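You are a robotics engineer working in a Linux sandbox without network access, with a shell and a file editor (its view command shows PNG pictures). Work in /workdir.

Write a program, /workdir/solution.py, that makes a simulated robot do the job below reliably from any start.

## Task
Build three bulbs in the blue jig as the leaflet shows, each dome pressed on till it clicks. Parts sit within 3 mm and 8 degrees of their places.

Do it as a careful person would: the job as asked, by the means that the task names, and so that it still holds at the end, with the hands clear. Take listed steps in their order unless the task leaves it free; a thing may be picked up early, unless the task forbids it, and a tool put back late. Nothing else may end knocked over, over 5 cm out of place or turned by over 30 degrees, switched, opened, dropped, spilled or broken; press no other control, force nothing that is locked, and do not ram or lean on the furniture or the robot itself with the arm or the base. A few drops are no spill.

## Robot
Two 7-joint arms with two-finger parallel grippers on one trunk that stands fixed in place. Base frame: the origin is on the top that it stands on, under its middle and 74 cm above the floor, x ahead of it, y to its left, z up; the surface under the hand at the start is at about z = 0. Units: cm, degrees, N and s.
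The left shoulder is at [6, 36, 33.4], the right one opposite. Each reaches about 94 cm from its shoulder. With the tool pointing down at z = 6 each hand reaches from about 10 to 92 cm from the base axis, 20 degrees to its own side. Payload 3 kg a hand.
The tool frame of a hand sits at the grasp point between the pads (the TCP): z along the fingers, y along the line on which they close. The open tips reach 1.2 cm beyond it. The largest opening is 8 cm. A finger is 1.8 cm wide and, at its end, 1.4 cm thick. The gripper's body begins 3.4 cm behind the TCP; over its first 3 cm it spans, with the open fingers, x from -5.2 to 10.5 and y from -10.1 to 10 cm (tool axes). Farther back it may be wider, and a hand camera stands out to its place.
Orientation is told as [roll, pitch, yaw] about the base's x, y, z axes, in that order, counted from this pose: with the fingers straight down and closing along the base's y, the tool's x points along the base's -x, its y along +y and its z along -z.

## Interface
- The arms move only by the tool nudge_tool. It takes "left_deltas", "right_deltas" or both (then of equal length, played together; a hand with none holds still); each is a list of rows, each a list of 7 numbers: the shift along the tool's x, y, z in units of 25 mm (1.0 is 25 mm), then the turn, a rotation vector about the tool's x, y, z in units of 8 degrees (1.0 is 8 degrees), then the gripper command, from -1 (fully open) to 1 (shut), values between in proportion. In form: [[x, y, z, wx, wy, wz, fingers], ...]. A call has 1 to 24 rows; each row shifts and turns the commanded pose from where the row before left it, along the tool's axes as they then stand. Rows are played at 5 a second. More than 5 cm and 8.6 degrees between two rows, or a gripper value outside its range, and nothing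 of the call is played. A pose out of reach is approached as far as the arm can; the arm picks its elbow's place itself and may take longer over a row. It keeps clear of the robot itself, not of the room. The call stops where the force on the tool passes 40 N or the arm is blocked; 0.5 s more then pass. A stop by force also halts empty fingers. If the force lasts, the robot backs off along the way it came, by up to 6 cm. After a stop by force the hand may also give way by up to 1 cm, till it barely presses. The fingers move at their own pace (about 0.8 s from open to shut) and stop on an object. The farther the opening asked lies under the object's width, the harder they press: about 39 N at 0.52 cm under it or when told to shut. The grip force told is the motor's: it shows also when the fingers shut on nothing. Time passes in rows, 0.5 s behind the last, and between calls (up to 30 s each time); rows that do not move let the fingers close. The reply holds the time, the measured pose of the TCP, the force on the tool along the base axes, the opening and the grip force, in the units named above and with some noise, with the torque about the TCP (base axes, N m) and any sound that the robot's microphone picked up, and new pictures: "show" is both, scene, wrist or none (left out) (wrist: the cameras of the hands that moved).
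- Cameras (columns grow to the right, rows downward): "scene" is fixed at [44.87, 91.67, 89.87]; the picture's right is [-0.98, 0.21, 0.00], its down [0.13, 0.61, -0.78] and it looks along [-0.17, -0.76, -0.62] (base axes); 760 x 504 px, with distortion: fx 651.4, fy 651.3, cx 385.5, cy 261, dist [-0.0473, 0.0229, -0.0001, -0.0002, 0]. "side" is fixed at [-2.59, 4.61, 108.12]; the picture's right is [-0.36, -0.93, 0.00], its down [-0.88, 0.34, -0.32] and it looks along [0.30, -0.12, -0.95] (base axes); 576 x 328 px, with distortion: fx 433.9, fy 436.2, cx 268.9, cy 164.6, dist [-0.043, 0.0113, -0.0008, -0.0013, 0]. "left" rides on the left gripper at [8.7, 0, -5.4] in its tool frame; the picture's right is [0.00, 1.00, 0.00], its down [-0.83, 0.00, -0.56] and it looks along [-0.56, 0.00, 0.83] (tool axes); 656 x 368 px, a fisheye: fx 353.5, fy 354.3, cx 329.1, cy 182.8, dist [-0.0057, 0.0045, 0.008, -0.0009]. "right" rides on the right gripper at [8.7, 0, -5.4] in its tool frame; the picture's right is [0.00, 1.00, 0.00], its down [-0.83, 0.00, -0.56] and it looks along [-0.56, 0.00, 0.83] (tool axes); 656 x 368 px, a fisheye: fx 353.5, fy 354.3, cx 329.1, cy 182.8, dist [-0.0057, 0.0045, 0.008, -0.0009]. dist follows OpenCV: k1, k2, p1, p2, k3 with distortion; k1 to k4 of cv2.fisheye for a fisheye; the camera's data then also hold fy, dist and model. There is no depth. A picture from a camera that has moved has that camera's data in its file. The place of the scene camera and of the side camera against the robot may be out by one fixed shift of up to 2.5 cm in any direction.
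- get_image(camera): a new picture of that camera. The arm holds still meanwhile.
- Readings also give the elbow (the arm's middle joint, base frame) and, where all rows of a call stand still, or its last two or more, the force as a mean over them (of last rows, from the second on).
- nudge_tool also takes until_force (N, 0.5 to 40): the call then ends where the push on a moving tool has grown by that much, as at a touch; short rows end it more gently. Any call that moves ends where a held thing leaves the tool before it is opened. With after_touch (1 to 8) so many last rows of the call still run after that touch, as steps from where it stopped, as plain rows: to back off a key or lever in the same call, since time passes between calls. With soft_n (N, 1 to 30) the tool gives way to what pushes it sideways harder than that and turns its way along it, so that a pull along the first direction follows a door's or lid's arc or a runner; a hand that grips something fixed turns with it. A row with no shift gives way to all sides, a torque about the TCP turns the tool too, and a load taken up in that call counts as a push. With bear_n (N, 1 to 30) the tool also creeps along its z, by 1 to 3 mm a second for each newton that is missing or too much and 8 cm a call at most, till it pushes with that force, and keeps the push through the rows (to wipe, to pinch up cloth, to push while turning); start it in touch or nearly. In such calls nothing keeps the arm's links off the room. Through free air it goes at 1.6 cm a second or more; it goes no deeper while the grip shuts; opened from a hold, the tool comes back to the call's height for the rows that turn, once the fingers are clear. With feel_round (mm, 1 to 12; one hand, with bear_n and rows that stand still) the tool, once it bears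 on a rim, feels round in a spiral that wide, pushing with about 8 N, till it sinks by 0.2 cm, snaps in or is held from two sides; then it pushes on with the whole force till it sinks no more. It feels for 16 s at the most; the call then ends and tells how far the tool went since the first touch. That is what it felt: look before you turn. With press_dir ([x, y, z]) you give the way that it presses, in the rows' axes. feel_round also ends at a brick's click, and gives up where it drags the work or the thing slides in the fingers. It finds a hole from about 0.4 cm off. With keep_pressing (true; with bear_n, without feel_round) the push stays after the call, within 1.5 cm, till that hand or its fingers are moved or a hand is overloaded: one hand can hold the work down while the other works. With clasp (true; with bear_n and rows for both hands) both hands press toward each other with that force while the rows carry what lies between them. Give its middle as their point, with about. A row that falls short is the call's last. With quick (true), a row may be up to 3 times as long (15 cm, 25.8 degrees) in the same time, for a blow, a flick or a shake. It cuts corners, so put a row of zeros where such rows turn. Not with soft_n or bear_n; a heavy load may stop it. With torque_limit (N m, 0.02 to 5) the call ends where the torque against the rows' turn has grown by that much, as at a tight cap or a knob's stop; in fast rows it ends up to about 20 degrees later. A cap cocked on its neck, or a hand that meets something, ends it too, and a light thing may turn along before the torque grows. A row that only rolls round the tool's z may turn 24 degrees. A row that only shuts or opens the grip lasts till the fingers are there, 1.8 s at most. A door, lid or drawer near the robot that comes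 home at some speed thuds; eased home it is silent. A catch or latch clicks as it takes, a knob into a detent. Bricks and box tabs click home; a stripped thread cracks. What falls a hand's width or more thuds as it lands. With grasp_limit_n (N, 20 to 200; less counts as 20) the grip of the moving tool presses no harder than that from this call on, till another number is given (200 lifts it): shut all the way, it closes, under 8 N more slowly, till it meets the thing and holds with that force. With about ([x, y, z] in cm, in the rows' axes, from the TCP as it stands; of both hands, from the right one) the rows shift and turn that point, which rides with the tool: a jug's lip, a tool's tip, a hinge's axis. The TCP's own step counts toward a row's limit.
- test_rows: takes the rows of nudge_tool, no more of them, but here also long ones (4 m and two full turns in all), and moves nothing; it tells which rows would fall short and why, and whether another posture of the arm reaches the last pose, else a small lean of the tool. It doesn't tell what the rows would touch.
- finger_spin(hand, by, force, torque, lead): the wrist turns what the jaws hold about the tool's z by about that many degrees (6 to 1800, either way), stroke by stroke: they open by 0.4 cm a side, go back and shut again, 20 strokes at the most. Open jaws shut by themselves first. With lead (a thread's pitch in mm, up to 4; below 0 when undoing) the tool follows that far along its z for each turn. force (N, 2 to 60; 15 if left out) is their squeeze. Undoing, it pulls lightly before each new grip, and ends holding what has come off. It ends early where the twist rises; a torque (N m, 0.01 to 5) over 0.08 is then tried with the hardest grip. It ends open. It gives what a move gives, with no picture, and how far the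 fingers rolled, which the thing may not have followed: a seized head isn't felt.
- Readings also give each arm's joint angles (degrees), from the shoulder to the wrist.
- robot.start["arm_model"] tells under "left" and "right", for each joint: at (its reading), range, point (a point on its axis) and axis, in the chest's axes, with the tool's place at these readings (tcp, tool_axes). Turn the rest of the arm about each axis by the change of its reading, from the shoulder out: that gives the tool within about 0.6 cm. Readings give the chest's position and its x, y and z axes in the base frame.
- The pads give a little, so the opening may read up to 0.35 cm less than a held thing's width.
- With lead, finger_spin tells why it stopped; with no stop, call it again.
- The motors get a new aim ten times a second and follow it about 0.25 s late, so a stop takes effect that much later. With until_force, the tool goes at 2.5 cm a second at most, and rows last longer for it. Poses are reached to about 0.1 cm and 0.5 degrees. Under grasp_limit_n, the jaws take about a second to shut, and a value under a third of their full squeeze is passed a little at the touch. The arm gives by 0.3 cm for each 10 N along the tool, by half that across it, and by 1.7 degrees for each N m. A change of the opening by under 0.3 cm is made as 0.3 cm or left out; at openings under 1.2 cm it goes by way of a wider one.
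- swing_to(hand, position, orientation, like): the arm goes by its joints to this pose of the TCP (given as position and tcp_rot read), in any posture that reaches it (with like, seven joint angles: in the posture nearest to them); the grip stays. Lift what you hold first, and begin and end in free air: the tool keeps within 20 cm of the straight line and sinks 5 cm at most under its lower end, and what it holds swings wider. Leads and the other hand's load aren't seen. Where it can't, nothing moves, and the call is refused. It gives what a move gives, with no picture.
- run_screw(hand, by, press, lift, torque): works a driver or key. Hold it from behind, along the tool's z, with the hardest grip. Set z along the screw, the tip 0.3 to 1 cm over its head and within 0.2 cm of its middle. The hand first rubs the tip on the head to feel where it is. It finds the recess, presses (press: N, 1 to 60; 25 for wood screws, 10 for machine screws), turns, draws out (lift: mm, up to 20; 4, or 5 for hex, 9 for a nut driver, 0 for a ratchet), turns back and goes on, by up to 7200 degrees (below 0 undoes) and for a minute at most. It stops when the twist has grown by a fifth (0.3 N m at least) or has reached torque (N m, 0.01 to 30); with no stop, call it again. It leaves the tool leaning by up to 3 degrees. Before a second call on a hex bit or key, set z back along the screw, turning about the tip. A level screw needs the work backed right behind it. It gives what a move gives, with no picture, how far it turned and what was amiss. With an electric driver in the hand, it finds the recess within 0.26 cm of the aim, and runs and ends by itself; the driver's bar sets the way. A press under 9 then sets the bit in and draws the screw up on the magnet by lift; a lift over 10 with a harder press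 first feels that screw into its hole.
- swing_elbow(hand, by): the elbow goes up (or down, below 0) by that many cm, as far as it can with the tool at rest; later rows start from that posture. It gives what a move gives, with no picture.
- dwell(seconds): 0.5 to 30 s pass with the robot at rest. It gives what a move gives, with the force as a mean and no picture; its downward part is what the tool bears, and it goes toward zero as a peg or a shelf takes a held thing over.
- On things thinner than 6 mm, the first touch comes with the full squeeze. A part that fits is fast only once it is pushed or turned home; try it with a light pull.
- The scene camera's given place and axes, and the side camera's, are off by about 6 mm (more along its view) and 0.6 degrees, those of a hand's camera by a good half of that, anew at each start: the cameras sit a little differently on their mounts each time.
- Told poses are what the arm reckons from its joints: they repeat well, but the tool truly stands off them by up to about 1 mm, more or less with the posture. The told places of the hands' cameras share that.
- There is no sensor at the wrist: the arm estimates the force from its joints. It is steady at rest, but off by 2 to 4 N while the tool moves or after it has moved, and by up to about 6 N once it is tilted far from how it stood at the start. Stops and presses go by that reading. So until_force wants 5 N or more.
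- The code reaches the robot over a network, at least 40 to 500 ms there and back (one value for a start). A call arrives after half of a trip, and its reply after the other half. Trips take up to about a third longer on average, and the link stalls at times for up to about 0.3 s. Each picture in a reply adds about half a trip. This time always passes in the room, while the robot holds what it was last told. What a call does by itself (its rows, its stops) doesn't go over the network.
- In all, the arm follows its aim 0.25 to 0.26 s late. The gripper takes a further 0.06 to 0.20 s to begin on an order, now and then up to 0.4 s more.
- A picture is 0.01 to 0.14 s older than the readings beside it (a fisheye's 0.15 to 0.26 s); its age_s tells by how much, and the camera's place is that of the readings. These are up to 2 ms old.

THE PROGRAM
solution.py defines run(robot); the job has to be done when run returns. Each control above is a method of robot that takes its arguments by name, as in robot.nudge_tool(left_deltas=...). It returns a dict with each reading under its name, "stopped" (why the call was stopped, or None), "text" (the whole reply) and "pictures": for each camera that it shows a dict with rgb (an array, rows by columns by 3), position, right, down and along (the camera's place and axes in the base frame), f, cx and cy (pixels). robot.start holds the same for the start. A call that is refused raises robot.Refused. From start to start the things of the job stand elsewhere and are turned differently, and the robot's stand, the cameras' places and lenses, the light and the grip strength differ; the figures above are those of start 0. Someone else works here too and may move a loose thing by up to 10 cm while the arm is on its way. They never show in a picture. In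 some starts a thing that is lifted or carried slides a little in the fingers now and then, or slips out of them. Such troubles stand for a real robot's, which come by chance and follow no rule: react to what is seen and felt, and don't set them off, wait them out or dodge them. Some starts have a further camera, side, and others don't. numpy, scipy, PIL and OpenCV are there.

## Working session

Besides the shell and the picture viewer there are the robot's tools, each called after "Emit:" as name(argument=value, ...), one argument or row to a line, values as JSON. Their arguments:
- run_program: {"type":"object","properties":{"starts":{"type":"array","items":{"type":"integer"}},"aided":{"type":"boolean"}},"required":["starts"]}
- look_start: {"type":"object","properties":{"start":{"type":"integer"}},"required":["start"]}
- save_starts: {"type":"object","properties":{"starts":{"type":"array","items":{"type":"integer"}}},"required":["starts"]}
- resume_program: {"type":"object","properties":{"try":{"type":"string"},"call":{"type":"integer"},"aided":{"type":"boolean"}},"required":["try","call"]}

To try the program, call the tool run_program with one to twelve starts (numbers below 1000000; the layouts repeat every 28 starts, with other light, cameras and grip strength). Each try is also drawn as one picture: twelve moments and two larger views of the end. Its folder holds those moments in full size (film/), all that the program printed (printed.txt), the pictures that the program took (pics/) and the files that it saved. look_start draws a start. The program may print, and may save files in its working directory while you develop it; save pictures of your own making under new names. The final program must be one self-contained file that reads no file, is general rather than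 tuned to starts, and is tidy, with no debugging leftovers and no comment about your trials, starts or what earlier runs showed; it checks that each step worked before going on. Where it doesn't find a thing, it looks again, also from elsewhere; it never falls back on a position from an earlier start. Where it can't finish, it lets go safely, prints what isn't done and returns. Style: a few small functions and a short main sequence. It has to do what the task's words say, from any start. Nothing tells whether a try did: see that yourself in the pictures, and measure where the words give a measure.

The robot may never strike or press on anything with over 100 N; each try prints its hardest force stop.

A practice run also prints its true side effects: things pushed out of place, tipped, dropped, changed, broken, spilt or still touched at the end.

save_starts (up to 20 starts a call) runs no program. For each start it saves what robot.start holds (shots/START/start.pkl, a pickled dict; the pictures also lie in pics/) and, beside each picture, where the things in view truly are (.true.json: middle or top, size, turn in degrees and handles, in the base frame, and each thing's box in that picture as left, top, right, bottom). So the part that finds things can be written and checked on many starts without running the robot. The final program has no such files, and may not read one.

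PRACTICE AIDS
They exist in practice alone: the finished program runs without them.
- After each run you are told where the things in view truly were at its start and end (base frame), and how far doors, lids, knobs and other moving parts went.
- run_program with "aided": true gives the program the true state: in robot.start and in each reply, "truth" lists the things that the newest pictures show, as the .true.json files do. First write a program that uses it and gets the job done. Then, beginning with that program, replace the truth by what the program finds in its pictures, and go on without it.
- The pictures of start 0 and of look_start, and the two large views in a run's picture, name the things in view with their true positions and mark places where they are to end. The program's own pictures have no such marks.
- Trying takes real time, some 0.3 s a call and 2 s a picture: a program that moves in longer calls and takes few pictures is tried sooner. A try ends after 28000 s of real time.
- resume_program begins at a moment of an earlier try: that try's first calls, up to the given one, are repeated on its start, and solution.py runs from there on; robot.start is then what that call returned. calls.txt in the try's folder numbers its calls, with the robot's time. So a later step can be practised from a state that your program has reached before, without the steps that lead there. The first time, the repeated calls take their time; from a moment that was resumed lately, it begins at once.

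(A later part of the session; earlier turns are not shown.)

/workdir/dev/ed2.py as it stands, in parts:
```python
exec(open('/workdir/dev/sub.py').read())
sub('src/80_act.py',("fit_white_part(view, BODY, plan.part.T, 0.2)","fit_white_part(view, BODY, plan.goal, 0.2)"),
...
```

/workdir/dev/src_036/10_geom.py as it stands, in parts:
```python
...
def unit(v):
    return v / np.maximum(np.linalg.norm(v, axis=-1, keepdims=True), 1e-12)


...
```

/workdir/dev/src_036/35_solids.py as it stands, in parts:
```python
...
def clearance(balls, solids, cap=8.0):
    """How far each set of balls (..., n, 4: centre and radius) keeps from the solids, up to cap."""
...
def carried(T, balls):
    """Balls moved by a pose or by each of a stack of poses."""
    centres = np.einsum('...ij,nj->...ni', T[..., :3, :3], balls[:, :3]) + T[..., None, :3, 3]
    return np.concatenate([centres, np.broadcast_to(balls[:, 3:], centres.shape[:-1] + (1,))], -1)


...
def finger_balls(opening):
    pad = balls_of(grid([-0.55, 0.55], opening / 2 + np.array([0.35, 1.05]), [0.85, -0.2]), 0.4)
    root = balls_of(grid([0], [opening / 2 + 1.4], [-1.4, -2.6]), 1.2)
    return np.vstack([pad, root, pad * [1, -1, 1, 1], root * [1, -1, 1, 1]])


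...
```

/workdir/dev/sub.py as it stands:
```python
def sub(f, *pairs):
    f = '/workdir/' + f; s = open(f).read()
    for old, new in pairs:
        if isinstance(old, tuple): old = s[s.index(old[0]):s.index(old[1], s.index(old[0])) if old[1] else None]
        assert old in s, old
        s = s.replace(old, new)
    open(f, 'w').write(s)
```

```bash
cd /workdir; wc -l src/*.py; cat mk.sh; cat dev/plan_all.sh
```

```text
   102 src/10_geom.py
    97 src/20_cam.py
    94 src/30_kin.py
    87 src/35_solids.py
   328 src/40_arm.py
   110 src/50_edges.py
   147 src/55_shapes.py
   250 src/60_find.py
   143 src/65_bench.py
   321 src/70_plan.py
   127 src/75_look.py
    97 src/78_close.py
   263 src/80_act.py
   118 src/90_main.py
  2284 total
#!/bin/bash
cd /workdir; cat src/*.py "$@" > solution.py; python3 -c "import ast;ast.parse(open('solution.py').read())"
cd /workdir; L=($(cat dev/latest_benches.txt))
timeout 570 python3 dev/t_plan.py ${L[@]:0:14} > dev/tp_a.txt 2>&1 &
timeout 570 python3 dev/t_plan.py ${L[@]:14} > dev/tp_b.txt 2>&1; wait
cat dev/tp_a.txt dev/tp_b.txt | wc -l; grep -h "FAIL\|Error" dev/tp_a.txt dev/tp_b.txt; awk '{print $1":"$NF}' dev/tp_a.txt dev/tp_b.txt | xargs
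```

```bash
cd /workdir && cat src/70_plan.py
```

```text
# ---------------------------------------------------------------- planning how a part is carried

class Grasp:
    """A way to hold a part: the tool's pose in the part's frame."""

    def __init__(self, kind, tool, play, width=None):
        self.kind, self.tool = kind, tool
        self.width = width or (kind.width if kind is not DRIVER else np.abs(tool[:2, 1]) @ [1.6, 0.9])
        self.opening = min(self.width + play, 8.0)
        self.load = carried(inv(tool), kind.balls)
        self.by_edges = kind is DRIVER and self.width > 1.2


class Plan:
    """An arm, a part and a grasp, the part's goal (in a socket or on the top) and the postures above both ends."""

    def __init__(self, cost, arm, part, grasp, goal, socket, pick, place):
        self.cost, self.arm, self.part, self.grasp = cost, arm, part, grasp
        self.goal, self.socket, self.pick, self.place = goal, socket, pick, place
        self.over = above_goal(goal @ grasp.tool, part.kind, goal, grasp.load)


class Stroke:
    """An arm that draws a part along with shut fingers: its posture, the tool's pose on the part, and the shift."""

    def __init__(self, cost, arm, part, posture, start, shift):
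        self.cost, self.arm, self.part = cost, arm, part
        self.posture, self.start, self.shift = posture, start, shift


def grasps(bench, part, step, leans, play=2.1, over=0.2):
    """The grasps whose fingers close level and point downward, with their tips at least that far over the floor."""
    for angle, lean in grid(range(0, 360, step), leans):
        R, grip = pointing(angle, lean), np.interp(abs(lean), [0, 90], part.kind.grip)
        tcp = -0.6 * (part.kind.width < 2) * R[:, 2] * [1, 1, 0] + (grip + np.abs(R[2]) @ [0.9, 0, 1.2]) * Z
        T = part.T @ pose(tcp, R)
        if abs(T[2, 1]) < 0.2 and T[2, 2] < -0.45:
            short = bench.floor(part.middle) + over - lowest(carried(T, finger_balls(0)))
            yield Grasp(part.kind, inv(part.T) @ shifted(T, max(short, 0) * Z), play)


def cap_grasps(bench, body, play):
    """The grasps that take a body by its cap when it lies or stands on its head."""
    tips = bench.floor(body.middle) + (4.4 if body.on_head else 0.2)
    for angle, lean in grid([0, 180], [45, -45, 55] if body.on_head else [0, 20, -20]):
        T = pose(apply(body.T, 1.6 * Z), pointing(yaw_of(body.T[:3, 1]) + 90 + angle, lean))
        T = above(T, (finger_balls(0), tips))
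        if clearance(carried(T, PALM), body.solids) > GRAZING:
            yield Grasp(BODY, inv(body.T) @ T, play, 2.4)


def shifting_grasps(bench, part):
    step, leans = 15, [0, 18, -18, 25, -25, 32, -32, 40, -40, 45, 50, 55, 60]
    if not part.upright:
        step, leans = 90, [25, 33, 40, 50, 60, -25, -33, -40, tilt_of(part.T), -tilt_of(part.T)]
    ways = [(2.1, 0.2)] if bench.margin == ROOMY else [(2.1, 0.2), (0.9, 0.2)] + [(0.9, 0.4)] * (not part.upright)
    found = [grasp for way in ways for grasp in grasps(bench, part, step, leans, *way)]
    if part.kind is BODY and not part.upright:
        found += cap_grasps(bench, part, ways[-1][0] + 0.5)
    return found


def above(T, *needs):
    """T raised till each of the sets of balls, given in the tool's frame, is over its height."""
    return shifted(T, max(height - lowest(carried(T, balls)) for balls, height in needs) * Z)


def slant(arm, T):
    """Close to an arm's base the hand comes down from farther out: from so far, across the line of its closing."""
    near = np.clip(2.5 - clearance(carried(T, finger_balls(0)), arm.keep_out), 0, 2.5)
    across = unit(np.cross(T[:3, 1], Z))
    return near * across * (across @ unit((np.abs(arm.base) * [1, np.sign(T[1, 3]), 0] - T[:3, 3]) * [-1, -1, 0]))


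def above_part(arm, T):
    return above(shifted(T, slant(arm, T)), (hand_balls(8), LOOSE_HEIGHT + TRAVEL_MARGIN))


def above_goal(T, kind, goal, load):
    under = goal[2, 3] + (0 if goal[2, 3] < 1 else 4.0 if kind is DRIVER else 1.9 if kind is BODY else 1.1)
    return above(T, (hand_balls(8), max(goal[2, 3] + kind.height + 1.0, LOOSE_HEIGHT)), (load, under + 1.7))


def room_on_way(T, top, hand, solids, load=np.zeros((0, 4))):
    """The least gap to the solids on the straight way up from T to top."""
    way = np.array([between(T, top, share) for share in np.linspace(0, 1, 5)])
    over_top = lowest(carried(T, hand[:len(PALM)])) - 0.1
    return min(clearance(carried(way, np.vstack([hand, load])), solids, 2.0).min(),
               over_top if over_top > TIGHT else -np.inf)


def visit(arm, T, top, hand, solids, margin, load=np.zeros((0, 4))):
    """The posture at top from which the tool can go straight down to T, and its cost."""
    room = room_on_way(T, top, hand, solids, load)
    if room < margin or clearance(carried(T, hand), arm.keep_out) < min(margin, 0):
        return None, np.inf
    q, cost = arm.posture([top, T], hand, solids, min(margin, 0))
    return q, cost + 1.5 * max(1.5 - room, 0) + (180 - tilt_of(T)) / 24


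def pick_posture(arm, bench, part, grasp):
    T = part.T @ grasp.tool
    return visit(arm, T, above_part(arm, T), hand_balls(grasp.opening), bench.solids([part]), bench.margin)


def place_posture(arm, bench, part, grasp, goal, socket):
    T = goal @ grasp.tool
    solids = bench.solids([part] + ([] if socket is None else bench.bulbs[socket]))
    load = grasp.load[carried(T, grasp.load)[:, 2] > (0 if socket is None else 5.5)]
    top, hand = above_goal(T, part.kind, goal, grasp.load), hand_balls(min(grasp.width + 1.4, 8))
    return visit(arm, T, top, hand, solids, max(bench.margin, TIGHT), load)


def unhandiness(arm, T):
    """A quick guess at what the arm's posture costs with the tool at T."""
    out = T[:3, 3] - arm.base
    return (abs(wrap(yaw_of(-T[:3, 0]) - yaw_of(out))) / 120 + abs(np.hypot(*out[:2]) - 52) / 25
            + (180 - tilt_of(T)) / 24)


def risk(arm, part, grasp):
    """The cost of taking a driver askew or a body by its cap, and of a grasp like one that has failed."""
    missed = sum(other is arm and gap(T, part.T @ grasp.tool)[1] < 20 for other, T in part.missed)
    askew = (part.kind is DRIVER) * (abs(grasp.tool[0, 1]) + 3 * abs(grasp.tool[0, 1] * grasp.tool[1, 1]))
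    return askew + 3 * (grasp.width < part.kind.width / 2) + (4 * missed if missed < 2 else np.inf)


def best_plan(bench, part, options, enough=4, later=lambda goal: 0):
    """The cheapest of the first few options (arm, grasp, goal, socket, extra cost) that can be carried out."""
    def guess(option):
        arm, grasp, goal, _, extra = option
        return extra + unhandiness(arm, part.T @ grasp.tool) + unhandiness(arm, goal @ grasp.tool)

    picks, places, plans = {}, {}, []
    for arm, grasp, goal, socket, extra in sorted((option for option in options if option[-1] < np.inf), key=guess):
        if (arm, grasp) not in picks:
            picks[arm, grasp] = pick_posture(arm, bench, part, grasp)
        pick, pick_cost = picks[arm, grasp]
        if pick is None:
            continue
        key = arm, tuple((goal @ grasp.tool).round(2).flat)
        if key not in places:
            places[key] = place_posture(arm, bench, part, grasp, goal, socket)
        place, place_cost = places[key]
        if place is not None and later(goal) < np.inf:
            change = np.abs(pick - place)
            cost = pick_cost + place_cost + extra + later(goal) + change[2:6].max() / 100 + 5 * (change[0] > 150)
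            plans.append(Plan(cost, arm, part, grasp, goal, socket, pick, place))
            if sum(max(3 / max(plan.cost, 3), 0.15) for plan in plans) >= enough:
                break
    return min(plans, key=lambda plan: plan.cost, default=None)


def fitting_grasps(bench, part):
    """Sets of grasps for putting the part in: the plain ones first, then those for a socket near an arm's base."""
    leans = [10, -10, 18, -18, 25, -25, 32, -32]
    ways = [(180, [0]), (180, leans), (90, [0] + leans)] if part.kind is DRIVER else [(15, [0, 18, -18]), (15, leans)]
    return [list(grasps(bench, part, *way)) for way in ways if part.upright]


def plan_fitting(arms, bench, part, sockets, enough=4):
    """A plan that takes the part straight to one of the sockets."""
    def suits(holds, socket):
        goal = bench.seat(part.kind, socket)
        return any(place_posture(arm, bench, part, grasp, goal, socket)[0] is not None for grasp, arm in holds)

    turns = [0] if part.kind is DRIVER else [0, 180] if part.kind is BODY else range(0, 360, 30)
    sets = [list(product(found, [arm for arm in arms if arm.calibrated])) for found in fitting_grasps(bench, part)]
    options = []
    for socket in sockets:
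        goals = [bench.seat(part.kind, socket) @ pose(rotation=turn(Z, angle)) for angle in turns]
        for grasp, arm in next((holds for holds in sets if suits(holds, socket)), []):
            cost = risk(arm, part, grasp)
            options += [(arm, grasp, goal, socket, cost) for goal in goals]
    return best_plan(bench, part, options, enough)


def free_spots(arms, bench, part, count=10):
    """Places on the bare top with room round them, each with its cost."""
    spots = bench.jig[:3, 3] + grid(np.arange(-17, 18, 2), np.arange(-50, 51, 2), [0])
    solids = bench.solids([part]) + [drum(pose(arm.base), 14, (0, 20)) for arm in arms]
    solids.append(box(bench.jig, (-14, 14), (-5, 5), (0, 11)))
    room = clearance(np.stack([balls_of(spots + z * Z, 0) for z in (1, 6)], 1), solids, 10.0)
    off_reach = np.min([np.abs(np.linalg.norm(spots - arm.base, axis=1) - 52) for arm in arms], 0)
    cost = (10 - room) / 2 + off_reach / 20 + np.linalg.norm(spots - part.middle, axis=1) / 40
    cost[room < 4.5] = np.inf
    for _ in range(count):
        best = cost.argmin()
        if np.isfinite(cost[best]):
            yield spots[best], cost[best]
        cost[np.linalg.norm(spots - spots[best], axis=1) < 7] = np.inf


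def plan_shifting(arms, bench, part, rest=np.eye(4), enough=4):
    """A plan that sets the part down, upright or at rest as given, on a free spot from which it can go on."""
    holds = []
    for arm in arms:
        ranked = sorted(((arm, grasp, risk(arm, part, grasp)) for grasp in shifting_grasps(bench, part)),
                        key=lambda hold: hold[2] + unhandiness(arm, part.T @ hold[1].tool))
        holds += islice((hold for hold in ranked if pick_posture(arm, bench, part, hold[1])[0] is not None), 10)
    without, costs = bench.but(margin=ROOMY, parts=[other for other in bench.parts if other is not part]), {}

    def later(goal):
        there = Part(part.kind, goal)
        key = tuple((goal[:3, 3] if there.upright and part.kind is not DRIVER else goal).round(1).flat)
        if key not in costs:
            plan = (plan_fitting_later(arms, without, there) if there.upright
                    else plan_shifting(arms, without, there, enough=0))
            costs[key] = plan.cost if plan else np.inf
        return costs[key]

    goals = [(stood(rest, part.kind, spot, angle, 0), cost)
             for spot, cost in free_spots(arms, bench, part) for angle in range(0, 360, 30)]
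    return best_plan(bench, part, [(arm, grasp, goal, None, cost + more) for arm, grasp, cost in holds
                                   for goal, more in goals], enough, later)


def plan_freeing(arms, bench, part, enough=4):
    """A plan that stands the part on a free spot, or else lays it where there is room to stand it up."""
    if part.on_head:
        for _ in range(12):     # being round, it may be thought of as turned any way
            part.T = part.T @ pose(rotation=turn(Z, 30))
            plan = plan_shifting(arms, bench, part, lying(Y, 90, 5.0, 2.85), 1)
            if plan:
                return plan
        return None
    plan = plan_shifting(arms, bench, part, enough=enough)
    if plan or part.upright:
        return plan
    return plan_shifting(arms, bench, part, shifted(part.T, -bench.floor(part.middle) * Z), 1)


def touching(point, R):
    """The tool's pose with the lowest edge of the shut fingers at the point."""
    return pose(point - R @ [0.9 * np.clip(-R[2, 0] * 10, -1, 1), 0, 1.2], R)


def drag_shifts(arms, bench, part):
    """The ways in which the part is free to slide: first those after which it can be grasped, and the roomiest."""
    def free(shift):
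        gaps = clearance(np.array([balls + [*(share * shift[:2]), 0.2, 0] for share in (0, 0.3, 0.6, 1)]), solids)
        return gaps.min() > min(gaps[0], 0) - 0.1 and gaps[-1] > 0 and tried.count(tuple(shift)) < 2

    def still_tight(shift):
        there = Part(part.kind, shifted(part.T, shift))
        parts = [there if other is part else other for other in bench.parts]
        return plan_freeing(arms, bench.but(parts=parts, margin=TIGHT), there, 0) is None

    solids, balls, shifts = bench.solids([part]), carried(part.T, part.kind.balls), circle(5, 0, 12)
    room = clearance(balls_of(part.middle * [1, 1, 0] + 7 * Z + shifts, 0)[:, None], solids + arms[0].keep_out, 20.0)
    tried = [tuple(shift) for middle, shift in bench.strokes if np.linalg.norm(middle - part.middle) < 1]
    return sorted(filter(free, shifts[np.argsort(-room)]), key=still_tight)[:5]


def drag_points(part, shift):
    """Where the fingertips may start: on the part's middle or its end; behind a body, or else on top of its rim."""
    balls, way = carried(part.T, part.kind.balls), unit(shift)
    if part.kind is BODY:
        axis, high = part.T[:3, 2], balls[balls[:, 2] + balls[:, 3] > 3.2]
        behind = (high[:, 3] - (high[:, :3] - part.middle) @ way).max() + 1.7
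        rim = apply(part.T, BODY.height * Z) + BODY.width / 2 * unit(Z - axis[2] * axis)
        return part.middle - behind * way + 0.8 * Z, rim - 0.4 * way
    tops = balls[:, :3] + balls[:, 3:] * Z
    tops = tops[tops[:, 2] > tops[:, 2].max() - 0.1]
    return tops.mean(0), tops[(tops @ shift).argmax()]


def plan_dragging(arms, bench, part):
    """A stroke that draws the part out of a place that is too tight for a grasp."""
    if part.kind.width > 2 and (part.upright or part.on_head):
        return None
    solids, hand = bench.solids([part]), hand_balls(0)
    for choice, shift in product((0, 1), drag_shifts(arms, bench, part)):
        point = drag_points(part, shift)[choice]
        starts = [touching(point, pointing(*way)) for way in grid(range(0, 360, 15), [0, 20, -20, 35, -35, 50, 55])]
        visits = [(*visit(arm, T, above_part(arm, T), hand, solids, TIGHT), arm, T) for T in starts for arm in arms
                  if room_on_way(T, shifted(T, shift), hand, solids) > TIGHT]
        strokes = [Stroke(cost, arm, part, q, T, shift) for q, cost, arm, T in visits if q is not None]
        if strokes:
            return min(strokes, key=lambda stroke: stroke.cost)
    return None


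def plan_fitting_later(arms, bench, part):
    """How the part could be fitted when its turn comes, with the bodies standing in the jig."""
    stage = KINDS.index(part.kind)
    later = bench.but(parts=[other for other in bench.parts if KINDS.index(other.kind) > stage],
                      bulbs=[bulb or [Part(BODY, bench.seat(BODY, i))] for i, bulb in enumerate(bench.bulbs)])
    return plan_fitting(arms, later, part, [i for i, bulb in enumerate(bench.bulbs) if len(bulb) <= stage], 0)


def in_the_way(bench, parts, places):
    """The other parts that stand near these parts or places, the nearest first."""
    wanted = np.array([part.middle for part in parts] + places)
    away = {other: np.linalg.norm(wanted - other.middle, axis=1).min()
            for other in bench.parts if other not in parts and not other.moved}
    return [other for other in sorted(away, key=away.get) if away[other] < 14]


def plans_for(arms, bench, kind):
    """What might be done next to get a part of this kind into the jig, the most fitting first."""
    def freeing(parts):
        benches = [bench.but(margin=margin) for margin in (ROOMY, TIGHT, GRAZING)]
        return (plan_freeing(arms, narrow, part) for narrow in benches for part in parts)

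    yield from (plan_dragging(arms, bench, part) for part in bench.parts if len(part.missed) > 3)
    for part in bench.parts if kind is BODY else []:        # what the bodies would box in is taken away beforehand
        near = (np.abs(apply(inv(bench.jig), part.middle)[:2]) < [PITCH + 18, 18]).all()
        if part.kind is not BODY and near and not plan_fitting_later(arms, bench, part):
            yield from freeing([part])
            yield from freeing(in_the_way(bench, [part], []))
            yield plan_dragging(arms, bench, part)
    sockets = bench.open_sockets(kind)
    parts = sorted(bench.loose(kind), key=lambda part: np.linalg.norm(part.middle - bench.jig[:3, 3]))
    yield from (plan_fitting(arms, bench, part, sockets) for part in parts)
    yield from freeing(parts + in_the_way(bench, parts, [bench.seat(BODY, i)[:3, 3] for i in sockets]))
    yield from (plan_dragging(arms, bench, part) for part in parts)


def choose_plan(arms, bench, kind):
    return next(filter(None, plans_for(arms, bench, kind)), None)
```

```bash
cd /workdir && cat src/80_act.py src/90_main.py
```

```text
# ---------------------------------------------------------------- handling the parts

# For each kind: how far above its seat it meets the socket's edge, where the lowering ends, how far above
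# its seat it may stop and still be in, and by how much the fingers open to let it go.
FITS = {BODY: (1.9, -0.5, 0.6, 1.55), DRIVER: (0.9, 0.3, 0.55, 0.35),
        PLATE: (0.9, -0.4, 0.4, 0.6), DOME: (0.65, -0.4, 0.32, 1.6)}
FEELING = np.array([(0, 0), (0, 0), (0.2, 0), (-0.2, 0), (0, 0.18), (0, -0.18), (0.4, 0), (-0.4, 0)])
# Inside a seated body, fingers on a driver's faces, or on its edges, have room to open only above these heights.
LEDGE, RIM_FOOT = 7.18, 7.5


def approach(arm, T, aside=0 * Z):
    """Goes level till it is over T, or so far aside of that, and then down to T. Whether something has stopped it."""
    arm.move(at_height(shifted(T, aside), arm.sent[2, 3]), within=1.2)
    return arm.move(T, 1.0, until_force=8)


def feel(arm, T, force=6):
    """Goes slowly down to T, or till it touches. Whether it has touched."""
    return arm.move(T, 0.3, within=force / 15, until_force=force)


def lift(arm, height, aside=0 * Z):
    arm.move(at_height(shifted(arm.sent, aside), height), within=2.5)


def let_go(arm, opening):
    arm.held = None
    arm.grip(opening)


def take(arm, part, grasp, aside=0 * Z):
    """From above the part: goes down and grips it."""
    if approach(arm, part.T @ grasp.tool, aside):
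        raise Stuck(f'something is in the way to the {part.kind.name}')
    opening = arm.opening
    arm.grip(0)
    if not 0.8 * min(grasp.width, part.kind.width) - 0.1 < arm.width < grasp.width + 0.5:
        arm.grip(opening)
        raise Stuck(f'the fingers have missed the {part.kind.name}')
    arm.held = Part(part.kind, inv(arm.tool) @ part.T)


def pick(bench, plan):
    arm, part = plan.arm, plan.part
    top, aside = above_part(arm, part.T @ plan.grasp.tool), slant(arm, part.T @ plan.grasp.tool)
    part.inspected = False
    part.missed.append((arm, top))
    arm.grip(plan.grasp.opening)
    go(arm, bench, plan.pick, top)
    view = arm.look()
    arm.hide_robot(view)
    if not refit(view, bench, part):
        raise Stuck(f"the {part.kind.name} isn't where it was")
    take(arm, part, plan.grasp, aside)
    part.missed.clear()
    bench.parts.remove(part)
    lift(arm, top[2, 3], aside)


def carry(bench, plan):
    plan.arm.travel(plan.place, bench.solids(), plan.over)


def set_down(bench, plan):
    carry(bench, plan)
    arm, part, height = plan.arm, plan.part, plan.arm.sent[2, 3]
    measure_held(arm, arm.look())
    T = plan.goal @ inv(arm.held.T)
    if part.kind is DRIVER or lowest(carried(T, hand_balls(arm.width))) < 0.2:
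        T = plan.goal @ plan.grasp.tool
    if not approach(arm, shifted(T, 1.5 * Z)):
        feel(arm, shifted(T, -(3 if part.kind is BODY else 0.7) * Z))
    part.T, part.moved, part.inspected, part.distance = plan.goal, True, False, np.inf
    bench.parts.append(part)
    let_go(arm, plan.grasp.opening)
    lift(arm, height)


def drag(bench, stroke):
    """Presses lightly on the part with shut fingers, and draws it along."""
    arm, part, top = stroke.arm, stroke.part, above_part(stroke.arm, stroke.start)
    part.inspected, part.missed = False, []
    bench.strokes.append((part.middle, stroke.shift))
    arm.grip(0)
    go(arm, bench, stroke.posture, top)
    if not approach(arm, shifted(stroke.start, 0.7 * Z), slant(arm, stroke.start)):
        feel(arm, shifted(stroke.start, -0.5 * Z))
    arm.move(shifted(arm.sent, -0.1 * Z))
    feel(arm, shifted(arm.sent, stroke.shift), 10)
    part.T = shifted(part.T, (arm.tool - stroke.start)[:3, 3] * [1, 1, 0])
    lift(arm, top[2, 3], slant(arm, arm.sent))


def aim(bench, plan):
    """The tool's pose with the part in its seat, from a picture that shows both."""
    arm = plan.arm
    view = arm.look()
    measure_held(arm, view)
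    if arm.held.match < 0.35 or gap(inv(arm.held.T), plan.grasp.tool)[1] > 14:
        raise Stuck(f'the {arm.held.kind.name} has turned in the fingers')
    arm.hide_robot(view)
    view.hide(apply(arm.tool, arm.held.hull))
    return shifted(plan.goal, measure_seat(view, bench, plan.socket, plan.part.kind)) @ inv(arm.held.T)


def lower_in(bench, plan):
    """Lowers the part into its socket. Where it stops on the edge, it looks again and tries a little aside."""
    arm, height = plan.arm, plan.arm.sent[2, 3]
    edge_height, end, allowed, _ = FITS[plan.part.kind]
    for aside in FEELING:
        T = aim(bench, plan)
        T = shifted(T, aside @ unit(T[:3, :2].T * [1, 1, 0]))
        if plan.grasp.by_edges:
            T = above(T, (finger_balls(0), RIM_FOOT - end))
        if not approach(arm, shifted(T, (edge_height + 0.7) * Z)):
            feel(arm, shifted(T, end * Z))
        if arm.tool[2, 3] - max(T[2, 3], (plan.goal @ plan.grasp.tool)[2, 3]) < allowed:
            return T
        lift(arm, height)
    raise Stuck(f"the {plan.part.kind.name} doesn't go in")


def let_go_driver(arm, T, opening, height):
    """Raises the driver till the fingers have room to open, so that it drops home."""
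    arm.held = None
    for more in (0, 0.15, 0.3):
        arm.move(above(T, (finger_balls(0), height + more)))
        arm.grip(opening)
        if arm.width > arm.opening - 0.12:
            return
        arm.grip(0)


def count_in(bench, plan):
    plan.part.T, bench.unchecked = bench.seat(plan.part.kind, plan.socket), plan
    bench.bulbs[plan.socket].append(plan.part)


def count_out(bench, plan):
    bench.unchecked = None
    bench.bulbs[plan.socket].pop()


def insert(bench, plan):
    arm, part, height = plan.arm, plan.part, plan.arm.sent[2, 3]
    T = lower_in(bench, plan)
    plan.goal = at_height(pose((T @ arm.held.T)[:3, 3], plan.goal[:3, :3]), part.kind.seat)
    count_in(bench, plan)
    opening = max(arm.width + FITS[part.kind][3], 1.25)
    if part.kind is DRIVER:
        let_go_driver(arm, T, opening, RIM_FOOT if plan.grasp.by_edges else LEDGE)
    else:
        let_go(arm, opening)
    lift(arm, height)


def put_in(bench, plan):
    """Brings the held part to its socket. If it slips out right there, it may have fallen in."""
    arm = plan.arm
    arm.sounds.clear()
    try:
        carry(bench, plan)
        insert(bench, plan)
    except Stuck:
        near = np.linalg.norm((arm.tool - plan.goal)[:2, 3]) < 8
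        if near and not arm.holds and not bench.unchecked and plan.part.kind is not BODY:
            count_in(bench, plan)
        raise


def shut_fingers_over(bench, plan):
    """Brings the shut fingers over the part that was put in. The tool's pose in which they touch its top."""
    arm, kind = plan.arm, plan.part.kind
    if gap(arm.sent, plan.over)[0] > 3 or gap(arm.sent, plan.over)[1] > 15:
        go(arm, bench, plan.place, plan.over)
    arm.grip(0)
    if arm.width > 0.5:
        arm.held = Part(kind, inv(plan.grasp.tool))
        count_out(bench, plan)
        raise Stuck(f'the {kind.name} has stuck to the fingers')
    return touching(apply(plan.goal, kind.height * Z), arm.sent[:3, :3])


def press(bench, plan):
    """Presses on the part with shut fingers, on a dome till it clicks. How far it stands above its seat."""
    arm, T = plan.arm, shut_fingers_over(bench, plan)
    touched = approach(arm, shifted(T, 0.7 * Z))
    for force in () if touched else (20, 28, 34) if plan.part.kind is DOME else (6,):
        touched = feel(arm, shifted(T, -(0.3 + force / 25) * Z), force)
        if arm.heard('snap') or abs(arm.tool[2, 3] - T[2, 3]) > 0.3:
            break
    proud = arm.tool[2, 3] - T[2, 3] if touched else -1.0
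    lift(arm, plan.over[2, 3])
    return proud


def stroke_upright(bench, plan, driver):
    """Draws the top of a leaning driver toward the middle, so that it drops into its pocket."""
    arm, out = plan.arm, unit((apply(driver.T, DRIVER.height * Z) - plan.goal[:3, 3]) * [1, 1, 0])
    T = shifted(shut_fingers_over(bench, plan), 0.8 * out)
    if approach(arm, shifted(T, 1.3 * Z)) or feel(arm, shifted(T, -0.5 * Z)):
        arm.move(shifted(arm.sent, -1.5 * out), 0.08, within=3, bear_n=5)
        arm.sent = arm.tool
    lift(arm, plan.over[2, 3])


def looks_into(bench, plan):
    """Pictures of the inside of the body in the socket, the nearest first."""
    def dislike(swivel, tilt, R):
        return abs(swivel) / 120 + tilt / 5

    point = apply(bench.seat(BODY, plan.socket), 4.4 * Z)
    return filter(None, (look_at([plan.arm], bench, point, distance, dislike) for distance in (16, 22, 30)))


def body_in_socket(bench, plan):
    """How far the seated body's pins are turned from the jig's line, or None if it isn't there."""
    for view in looks_into(bench, plan):
        body = fit_white_part(view, BODY, plan.goal, 0.2)
        angle = body and pocket_turn(view, body.T)
        if angle is not None and np.linalg.norm(body.middle - plan.part.middle) < 0.6:
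            return angle
    return None


def settle_driver(bench, plan):
    """Looks and feels whether the driver is home in its pocket, and rights it if it leans."""
    for attempt in range(12):
        view = next(looks_into(bench, plan), None)
        driver = view and find_in_body(view, bench.seat(BODY, plan.socket))
        leans = driver and tilt_of(driver.T) > 14
        if (not leans or attempt > 2) and abs(press(bench, plan)) < 0.2:
            bench.unchecked = None
            return
        if not driver:
            count_out(bench, plan)
            raise Stuck("the driver isn't in its body")
        stroke_upright(bench, plan, driver)
    raise Impasse('a driver has jammed in its body')


def check(bench, plan):
    """Makes sure that the part last put in sits right, and takes it out again if it doesn't."""
    arm, part = plan.arm, plan.part
    if part.kind is DRIVER:
        return settle_driver(bench, plan)
    if part.kind is BODY:
        angle = body_in_socket(bench, plan)
        part.T = pose(part.T[:3, 3], turn(Z, angle or 0) @ bench.jig[:3, :3])
        sits, proud = angle is not None and abs(angle) < 4, 0
    else:
        proud = press(bench, plan)
        sits = arm.heard('snap') if part.kind is DOME else abs(proud) < 0.25
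    if sits:
        bench.unchecked = None
        return
    arm.grip(plan.grasp.opening if part.kind.width > 2 else 1.9)
    go(arm, bench, plan.place, plan.over)
    count_out(bench, plan)
    part.T = shifted(plan.goal, max(proud, 0) / 2 * Z)
    take(arm, part, plan.grasp)
    raise Stuck(f"the {part.kind.name} doesn't sit right")
# ---------------------------------------------------------------- the job

def rise(arm):
    """Takes the hand and its load up, clear of all parts."""
    top = above(arm.sent, (np.vstack([hand_balls(8), arm.load]), LOOSE_HEIGHT + 2))
    if arm.sent[2, 3] < 15:
        with suppress(Stuck):
            lift(arm, max(top[2, 3], arm.sent[2, 3] + 3), slant(arm, arm.sent))


def put_aside(arm, bench):
    """Stands what the hand holds on a free spot."""
    part, grasp = Part(arm.held.kind, arm.tool @ arm.held.T), Grasp(arm.held.kind, inv(arm.held.T), 2.1, arm.width)
    goals = [(stood(rest, part.kind, spot, angle, 0), cost + 10 * (tilt_of(rest) > 20))
             for spot, cost in free_spots([arm, arm.other], bench, part)
             for rest, _ in part.kind.rests for angle in range(0, 360, 30)]
    goals.sort(key=lambda goal: goal[1] + unhandiness(arm, goal[0] @ grasp.tool))
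    for margin, (goal, _) in product((ROOMY, TIGHT), goals):
        q, cost = place_posture(arm, bench.but(margin=margin), part, grasp, goal, None)
        if q is not None:
            return set_down(bench, Plan(cost, arm, part, grasp, goal, None, None, q))
    raise Stuck(f'there is no place for the {part.kind.name}')


def free_hands(arms, bench):
    """Gets both hands empty and up in the free."""
    for arm in arms:
        if arm.held:
            arm.call('dwell', seconds=1)
        if not arm.holds:
            arm.held = None
        rise(arm)
        if arm.holds:
            put_aside(arm, bench)


def advance(arms, bench, kind):
    """Takes the next step toward a part of this kind in each socket."""
    if bench.unchecked:
        return check(bench, bench.unchecked)
    if not bench.loose(kind):
        search_anew(arms, bench, kind, bench.jig[:3, 3])
    plan = choose_plan(arms, bench, kind)
    if plan is None:
        raise Impasse(f'no {kind.name} can be brought into the jig')
    if not plan.part.inspected:
        inspect(arms, bench, plan.part)
    elif isinstance(plan, Stroke):
        drag(bench, plan)
        inspect(arms, bench, plan.part)
    else:
        pick(bench, plan)
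        (set_down if plan.socket is None else put_in)(bench, plan)


def recover(arms, bench):
    """After a step has failed: frees the hands and looks for what may have got lost."""
    where = min((arm.tool[:3, 3] for arm in arms if not arm.parked), key=lambda p: p[2], default=bench.jig[:3, 3])
    free_hands(arms, bench)
    bench.seen[:] = False
    search(arms, bench, KINDS, where, 36)


def fit_all(arms, bench, kind):
    failed = False
    for _ in range(60):
        try:
            if failed:
                recover(arms, bench)
            if not bench.open_sockets(kind) and not bench.unchecked:
                return
            advance(arms, bench, kind)
            failed = False
        except Stuck:
            failed = True
    raise Impasse(f'a {kind.name} could not be fitted')


def put_down_here(arm):
    """Lowers what the hand holds till it touches, and lets go."""
    arm.move(above(arm.sent, (arm.load, -0.5)), 1.0, until_force=6)
    let_go(arm, min(arm.width + 1.4, 8))


def withdraw(arms, bench):
    """Parks both arms with empty hands."""
    for attempt in range(5):
        with suppress(Stuck):
            for arm in arms:
                if arm.holds and attempt > 1:
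                    put_down_here(arm)
            free_hands(arms, bench)
            for arm in arms:
                arm.park(bench.solids())
            return


def not_done(bench):
    """What each socket still lacks, in words."""
    sure = [len(bulb) - bool(bench.unchecked and bench.unchecked.socket == i) for i, bulb in enumerate(bench.bulbs)]
    return '; '.join(f'socket {i + 1} lacks its ' + ', '.join(kind.name for kind in KINDS[count:])
                     for i, count in enumerate(sure) if count < len(KINDS))


def run(robot):
    reading, bench = dict(robot.start), Bench()
    arms = left, right = Arm(robot, reading, 'left'), Arm(robot, reading, 'right')
    left.other, right.other = right, left
    try:
        for arm in arms:
            lift(arm, max(arm.sent[2, 3], 36))
        withdraw(arms, bench)
        survey(arms, bench)
        for kind in KINDS:
            fit_all(arms, bench, kind)
    except (Stuck, Impasse) as trouble:
        print(f'Not finished, as {trouble}: {not_done(bench)}.')
    withdraw(arms, bench)
```

```bash
cd /workdir && cat src/10_geom.py src/35_solids.py; grep -n "keep_out\|self.base" src/*.py
```

```text
"""Builds three bulbs in the blue jig: bodies, drivers, diode plates, and domes that are pressed on till they click.

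The hands' cameras find the jig and the parts. Each part is looked at closely, picked up, measured between the
fingers, lowered into its socket by feel, and checked. One that can't be taken as it stands is first set down
elsewhere. After a step that fails, the hands are freed, the bench is looked over again and a new plan is made.
"""
from contextlib import suppress
from copy import copy
from itertools import islice, product

import cv2
import numpy as np
from scipy import ndimage
from scipy.optimize import least_squares
from scipy.sparse.csgraph import dijkstra
from scipy.spatial.distance import cdist
from scipy.spatial.transform import Rotation

# ---------------------------------------------------------------- geometry (cm, degrees)

X, Y, Z = np.eye(3)
DOWN = np.diag([-1.0, 1.0, -1.0])


def unit(v):
    return v / np.maximum(np.linalg.norm(v, axis=-1, keepdims=True), 1e-12)


def turn(axis, angle):
    """Rotation matrix (or a stack of them) about a unit axis."""
    return Rotation.from_rotvec(np.multiply.outer(np.radians(angle), axis)).as_matrix()


def pose(position=(0, 0, 0), rotation=None):
    T = np.eye(4)
    T[:3, 3] = position
    if rotation is not None:
        T[:3, :3] = rotation
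    return T


def apply(T, points):
    return np.asarray(points) @ T[:3, :3].T + T[:3, 3]


def inv(T):
    return pose(-T[:3, :3].T @ T[:3, 3], T[:3, :3].T)


def shifted(T, by):
    return pose(by) @ T


def at_height(T, z):
    return shifted(T, (z - T[2, 3]) * Z)


def twist(v):
    """The pose given by a shift and a rotation vector in degrees."""
    return pose(v[:3], Rotation.from_rotvec(v[3:], degrees=True).as_matrix())


def rotvec(R):
    return Rotation.from_matrix(R).as_rotvec(degrees=True)


def gap(A, B):
    """Distance and angle between two poses."""
    return np.linalg.norm(A[:3, 3] - B[:3, 3]), np.linalg.norm(rotvec(A[:3, :3].T @ B[:3, :3]))


def between(A, B, share):
    spin = Rotation.from_rotvec(share * rotvec(A[:3, :3].T @ B[:3, :3]), degrees=True)
    return pose(A[:3, 3] + share * (B[:3, 3] - A[:3, 3]), A[:3, :3] @ spin.as_matrix())


def pointing(yaw, lean=0.0):
    """The tool's axes, fingers down and camera behind as seen along yaw, the tips leaning toward the camera."""
    return turn(Z, yaw) @ DOWN @ turn(Y, lean)


def yaw_of(v):
    return np.degrees(np.arctan2(v[1], v[0]))


def tilt_of(T):
    return np.degrees(np.arccos(np.clip(T[2, 2], -1, 1)))


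def wrap(angle, period=360):
    return (angle + period / 2) % period - period / 2


def circle(radius, z, n=48):
    a = np.arange(n) * 2 * np.pi / n
    return np.stack([radius * np.cos(a), radius * np.sin(a), np.full(n, z)], 1)


def grid(*axes):
    return np.stack(np.meshgrid(*axes, indexing='ij'), -1).reshape(-1, len(axes)).astype(float)


# ---------------------------------------------------------------- solids and clearance

def box(T, x, y, z):
    """A box in the frame T, from its spans along the axes."""
    spans = np.array([x, y, z], float)
    return inv(T @ pose(spans.mean(1))), (spans[:, 1] - spans[:, 0]) / 2


def drum(T, radius, z):
    """A cylinder round the z axis of the frame T."""
    return inv(T @ pose([0, 0, np.mean(z)])), np.array([radius, (z[1] - z[0]) / 2])


def clearance(balls, solids, cap=8.0):
    """How far each set of balls (..., n, 4: centre and radius) keeps from the solids, up to cap."""
    least = np.full(balls.shape[:-1], cap)
    centres = balls[..., :3].reshape(-1, 3)
    low, high = centres.min(0), centres.max(0)
    for to_solid, half in solids:
        middle = inv(to_solid)[:3, 3]
        if np.linalg.norm(middle - np.clip(middle, low, high)) > np.linalg.norm(half) + cap + 7:
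            continue
        p = np.abs(apply(to_solid, balls[..., :3]))
        if len(half) == 2:
            p = np.stack([np.hypot(p[..., 0], p[..., 1]), p[..., 2]], -1)
        p -= half
        depth = np.linalg.norm(np.maximum(p, 0), axis=-1) + np.minimum(p.max(-1), 0)
        least = np.minimum(least, depth - balls[..., 3])
    return least.min(-1)


def balls_of(points, radius):
    return np.hstack([points, np.full((len(points), 1), radius)])


def carried(T, balls):
    """Balls moved by a pose or by each of a stack of poses."""
    centres = np.einsum('...ij,nj->...ni', T[..., :3, :3], balls[:, :3]) + T[..., None, :3, 3]
    return np.concatenate([centres, np.broadcast_to(balls[:, 3:], centres.shape[:-1] + (1,))], -1)


PALM = np.vstack([
    balls_of(grid([-1.3, 1.3], np.linspace(-9.5, 9.5, 11), [-4.1]), 0.75),
    balls_of(grid([0], np.linspace(-8.2, 8.2, 7), [-5.8, -8.6]), 2.25),
    balls_of(grid([-4.65], [-1.05, 1.05], [-4.85, -7.2]), 0.75),
    balls_of(grid([9.3], [-0.6, 0.6], [-5.4]), 0.85),
    balls_of(grid([10], [-0.6, 0.6], [-6.4]), 0.7),
    [[-3.8, 0, -6, 1.55], [8.9, 0, -6.3, 1.8], [6, 0, -8, 1.5], [0, 0, -10.5, 3.3], [0, 0, -14, 4.6]],
    balls_of(grid([0], [-6.5, 6.5], [-13]), 2.6)])


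def finger_balls(opening):
    pad = balls_of(grid([-0.55, 0.55], opening / 2 + np.array([0.35, 1.05]), [0.85, -0.2]), 0.4)
    root = balls_of(grid([0], [opening / 2 + 1.4], [-1.4, -2.6]), 1.2)
    return np.vstack([pad, root, pad * [1, -1, 1, 1], root * [1, -1, 1, 1]])


def hand_balls(opening):
    return np.vstack([PALM, finger_balls(opening)])


def lowest(balls):
    return (balls[..., 2] - balls[..., 3]).min(-1)


# Balls round the links of the stretched arm: link, place from the shoulder, radius.
LINK_BALLS = np.array([
    [0, 0, 0, -15, 6], [0, 0, 0, -8, 6.3], [0, 0, 0, 0, 6.3], [0, 0, 7, 0, 6], [0, 0, -7, 0, 6],
    [1, 0, 0, 8, 6.5], [1, 0, 0, 15, 6], [2, 0, 0, 21, 6], [2, 3, 0, 27, 6],
    [2, 8.25, 5.5, 31.6, 5.8], [2, 8.25, -5.5, 31.6, 5.8], [3, 4, 0, 37, 6], [3, 0, 0, 42, 5.7],
    [4, 0, 0, 48, 5.5], [4, 0, 0, 55, 6], [4, 0, 5, 62, 5.7], [4, 0, -5, 62, 5.7],
    [4, 0, 6, 70, 5.3], [4, 0, -6, 70, 5.3], [4, 0, 0, 70, 5.3],
    [5, -8.8, 0, 68, 4.8], [5, -8.8, 0, 73, 4.8], [5, -8.8, 0, 65, 4.9]], float)


def apart(balls, others):
    """The least gap between each set of balls (n, a, 4) and the others (n or 1, b, 4)."""
    offsets = balls[:, :, None, :3] - others[:, None, :, :3]
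    return (np.sqrt((offsets ** 2).sum(-1)) - balls[:, :, None, 3] - others[:, None, :, 3]).min((1, 2))


def level(height):
    return box(pose(), (-30, 120), (-200, 200), (-20, height))


MAST = [drum(pose(), 5.3, (0, 6)), box(pose(), (-12, 8.1), (-3.4, 3.4), (5, 11)),
        box(pose([0, 0, 10], turn(Y, -10)), (-7, 1), (-2.5, 2.5), (0, 110))]
src/40_arm.py:32:        self.base = self.chain.shoulder * [1, 1, 0]
src/40_arm.py:33:        self.side = np.sign(self.base[1])
src/40_arm.py:34:        self.keep_out = [drum(pose(self.base * [1, side, 1] - back * X), 10.45, (-5, height))   # for the hands
src/40_arm.py:115:        for base in (self.base, self.other.base):
src/40_arm.py:133:        return np.min([clearance(links[:, 7:], solids) - 2, lowest(links[:, 7:]) - 1, clearance(fore, self.keep_out),
src/40_arm.py:306:        outward = yaw_of(point - self.base)
src/70_plan.py:70:    near = np.clip(2.5 - clearance(carried(T, finger_balls(0)), arm.keep_out), 0, 2.5)
src/70_plan.py:95:    if room < margin or clearance(carried(T, hand), arm.keep_out) < min(margin, 0):
src/70_plan.py:250:    room = clearance(balls_of(part.middle * [1, 1, 0] + 7 * Z + shifts, 0)[:, None], solids + arms[0].keep_out, 20.0)
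```

```bash
cd /workdir && python3 - <<'EOF'
exec(open('/workdir/dev/sub.py').read())
sub('src/70_plan.py', ('''    near = np.clip(2.5 - clearance(carried(T, finger_balls(0)), arm.keep_out), 0, 2.5)
    across = unit(np.cross(T[:3, 1], Z))
    return near * across * (across @ unit((np.abs(arm.base) * [1, np.sign(T[1, 3]), 0] - T[:3, 3]) * [-1, -1, 0]))
''', '''    base = arm.base if arm.side * T[1, 3] > 0 else arm.other.base
    across, outward = unit(np.cross(T[:3, 1], Z)), unit((T[:3, 3] - base) * [1, 1, 0])
    nearness = np.clip(2.5 - clearance(carried(T, finger_balls(0)), arm.keep_out), 0, 2.5)
    return nearness * (across @ outward) * across
'''))
EOF
./mk.sh dev/log.py && bash dev/imp.sh && bash dev/plan_all.sh
```

```text
imports ok
28
0:8s 1:13s 2:27s 3:8s 4:10s 5:17s 6:8s 7:12s 8:16s 9:7s 10:6s 11:12s 12:19s 13:16s 14:17s 15:10s 16:13s 17:7s 18:17s 19:10s 20:7s 21:11s 22:5s 23:21s 24:20s 25:7s 26:10s 27:18s
```

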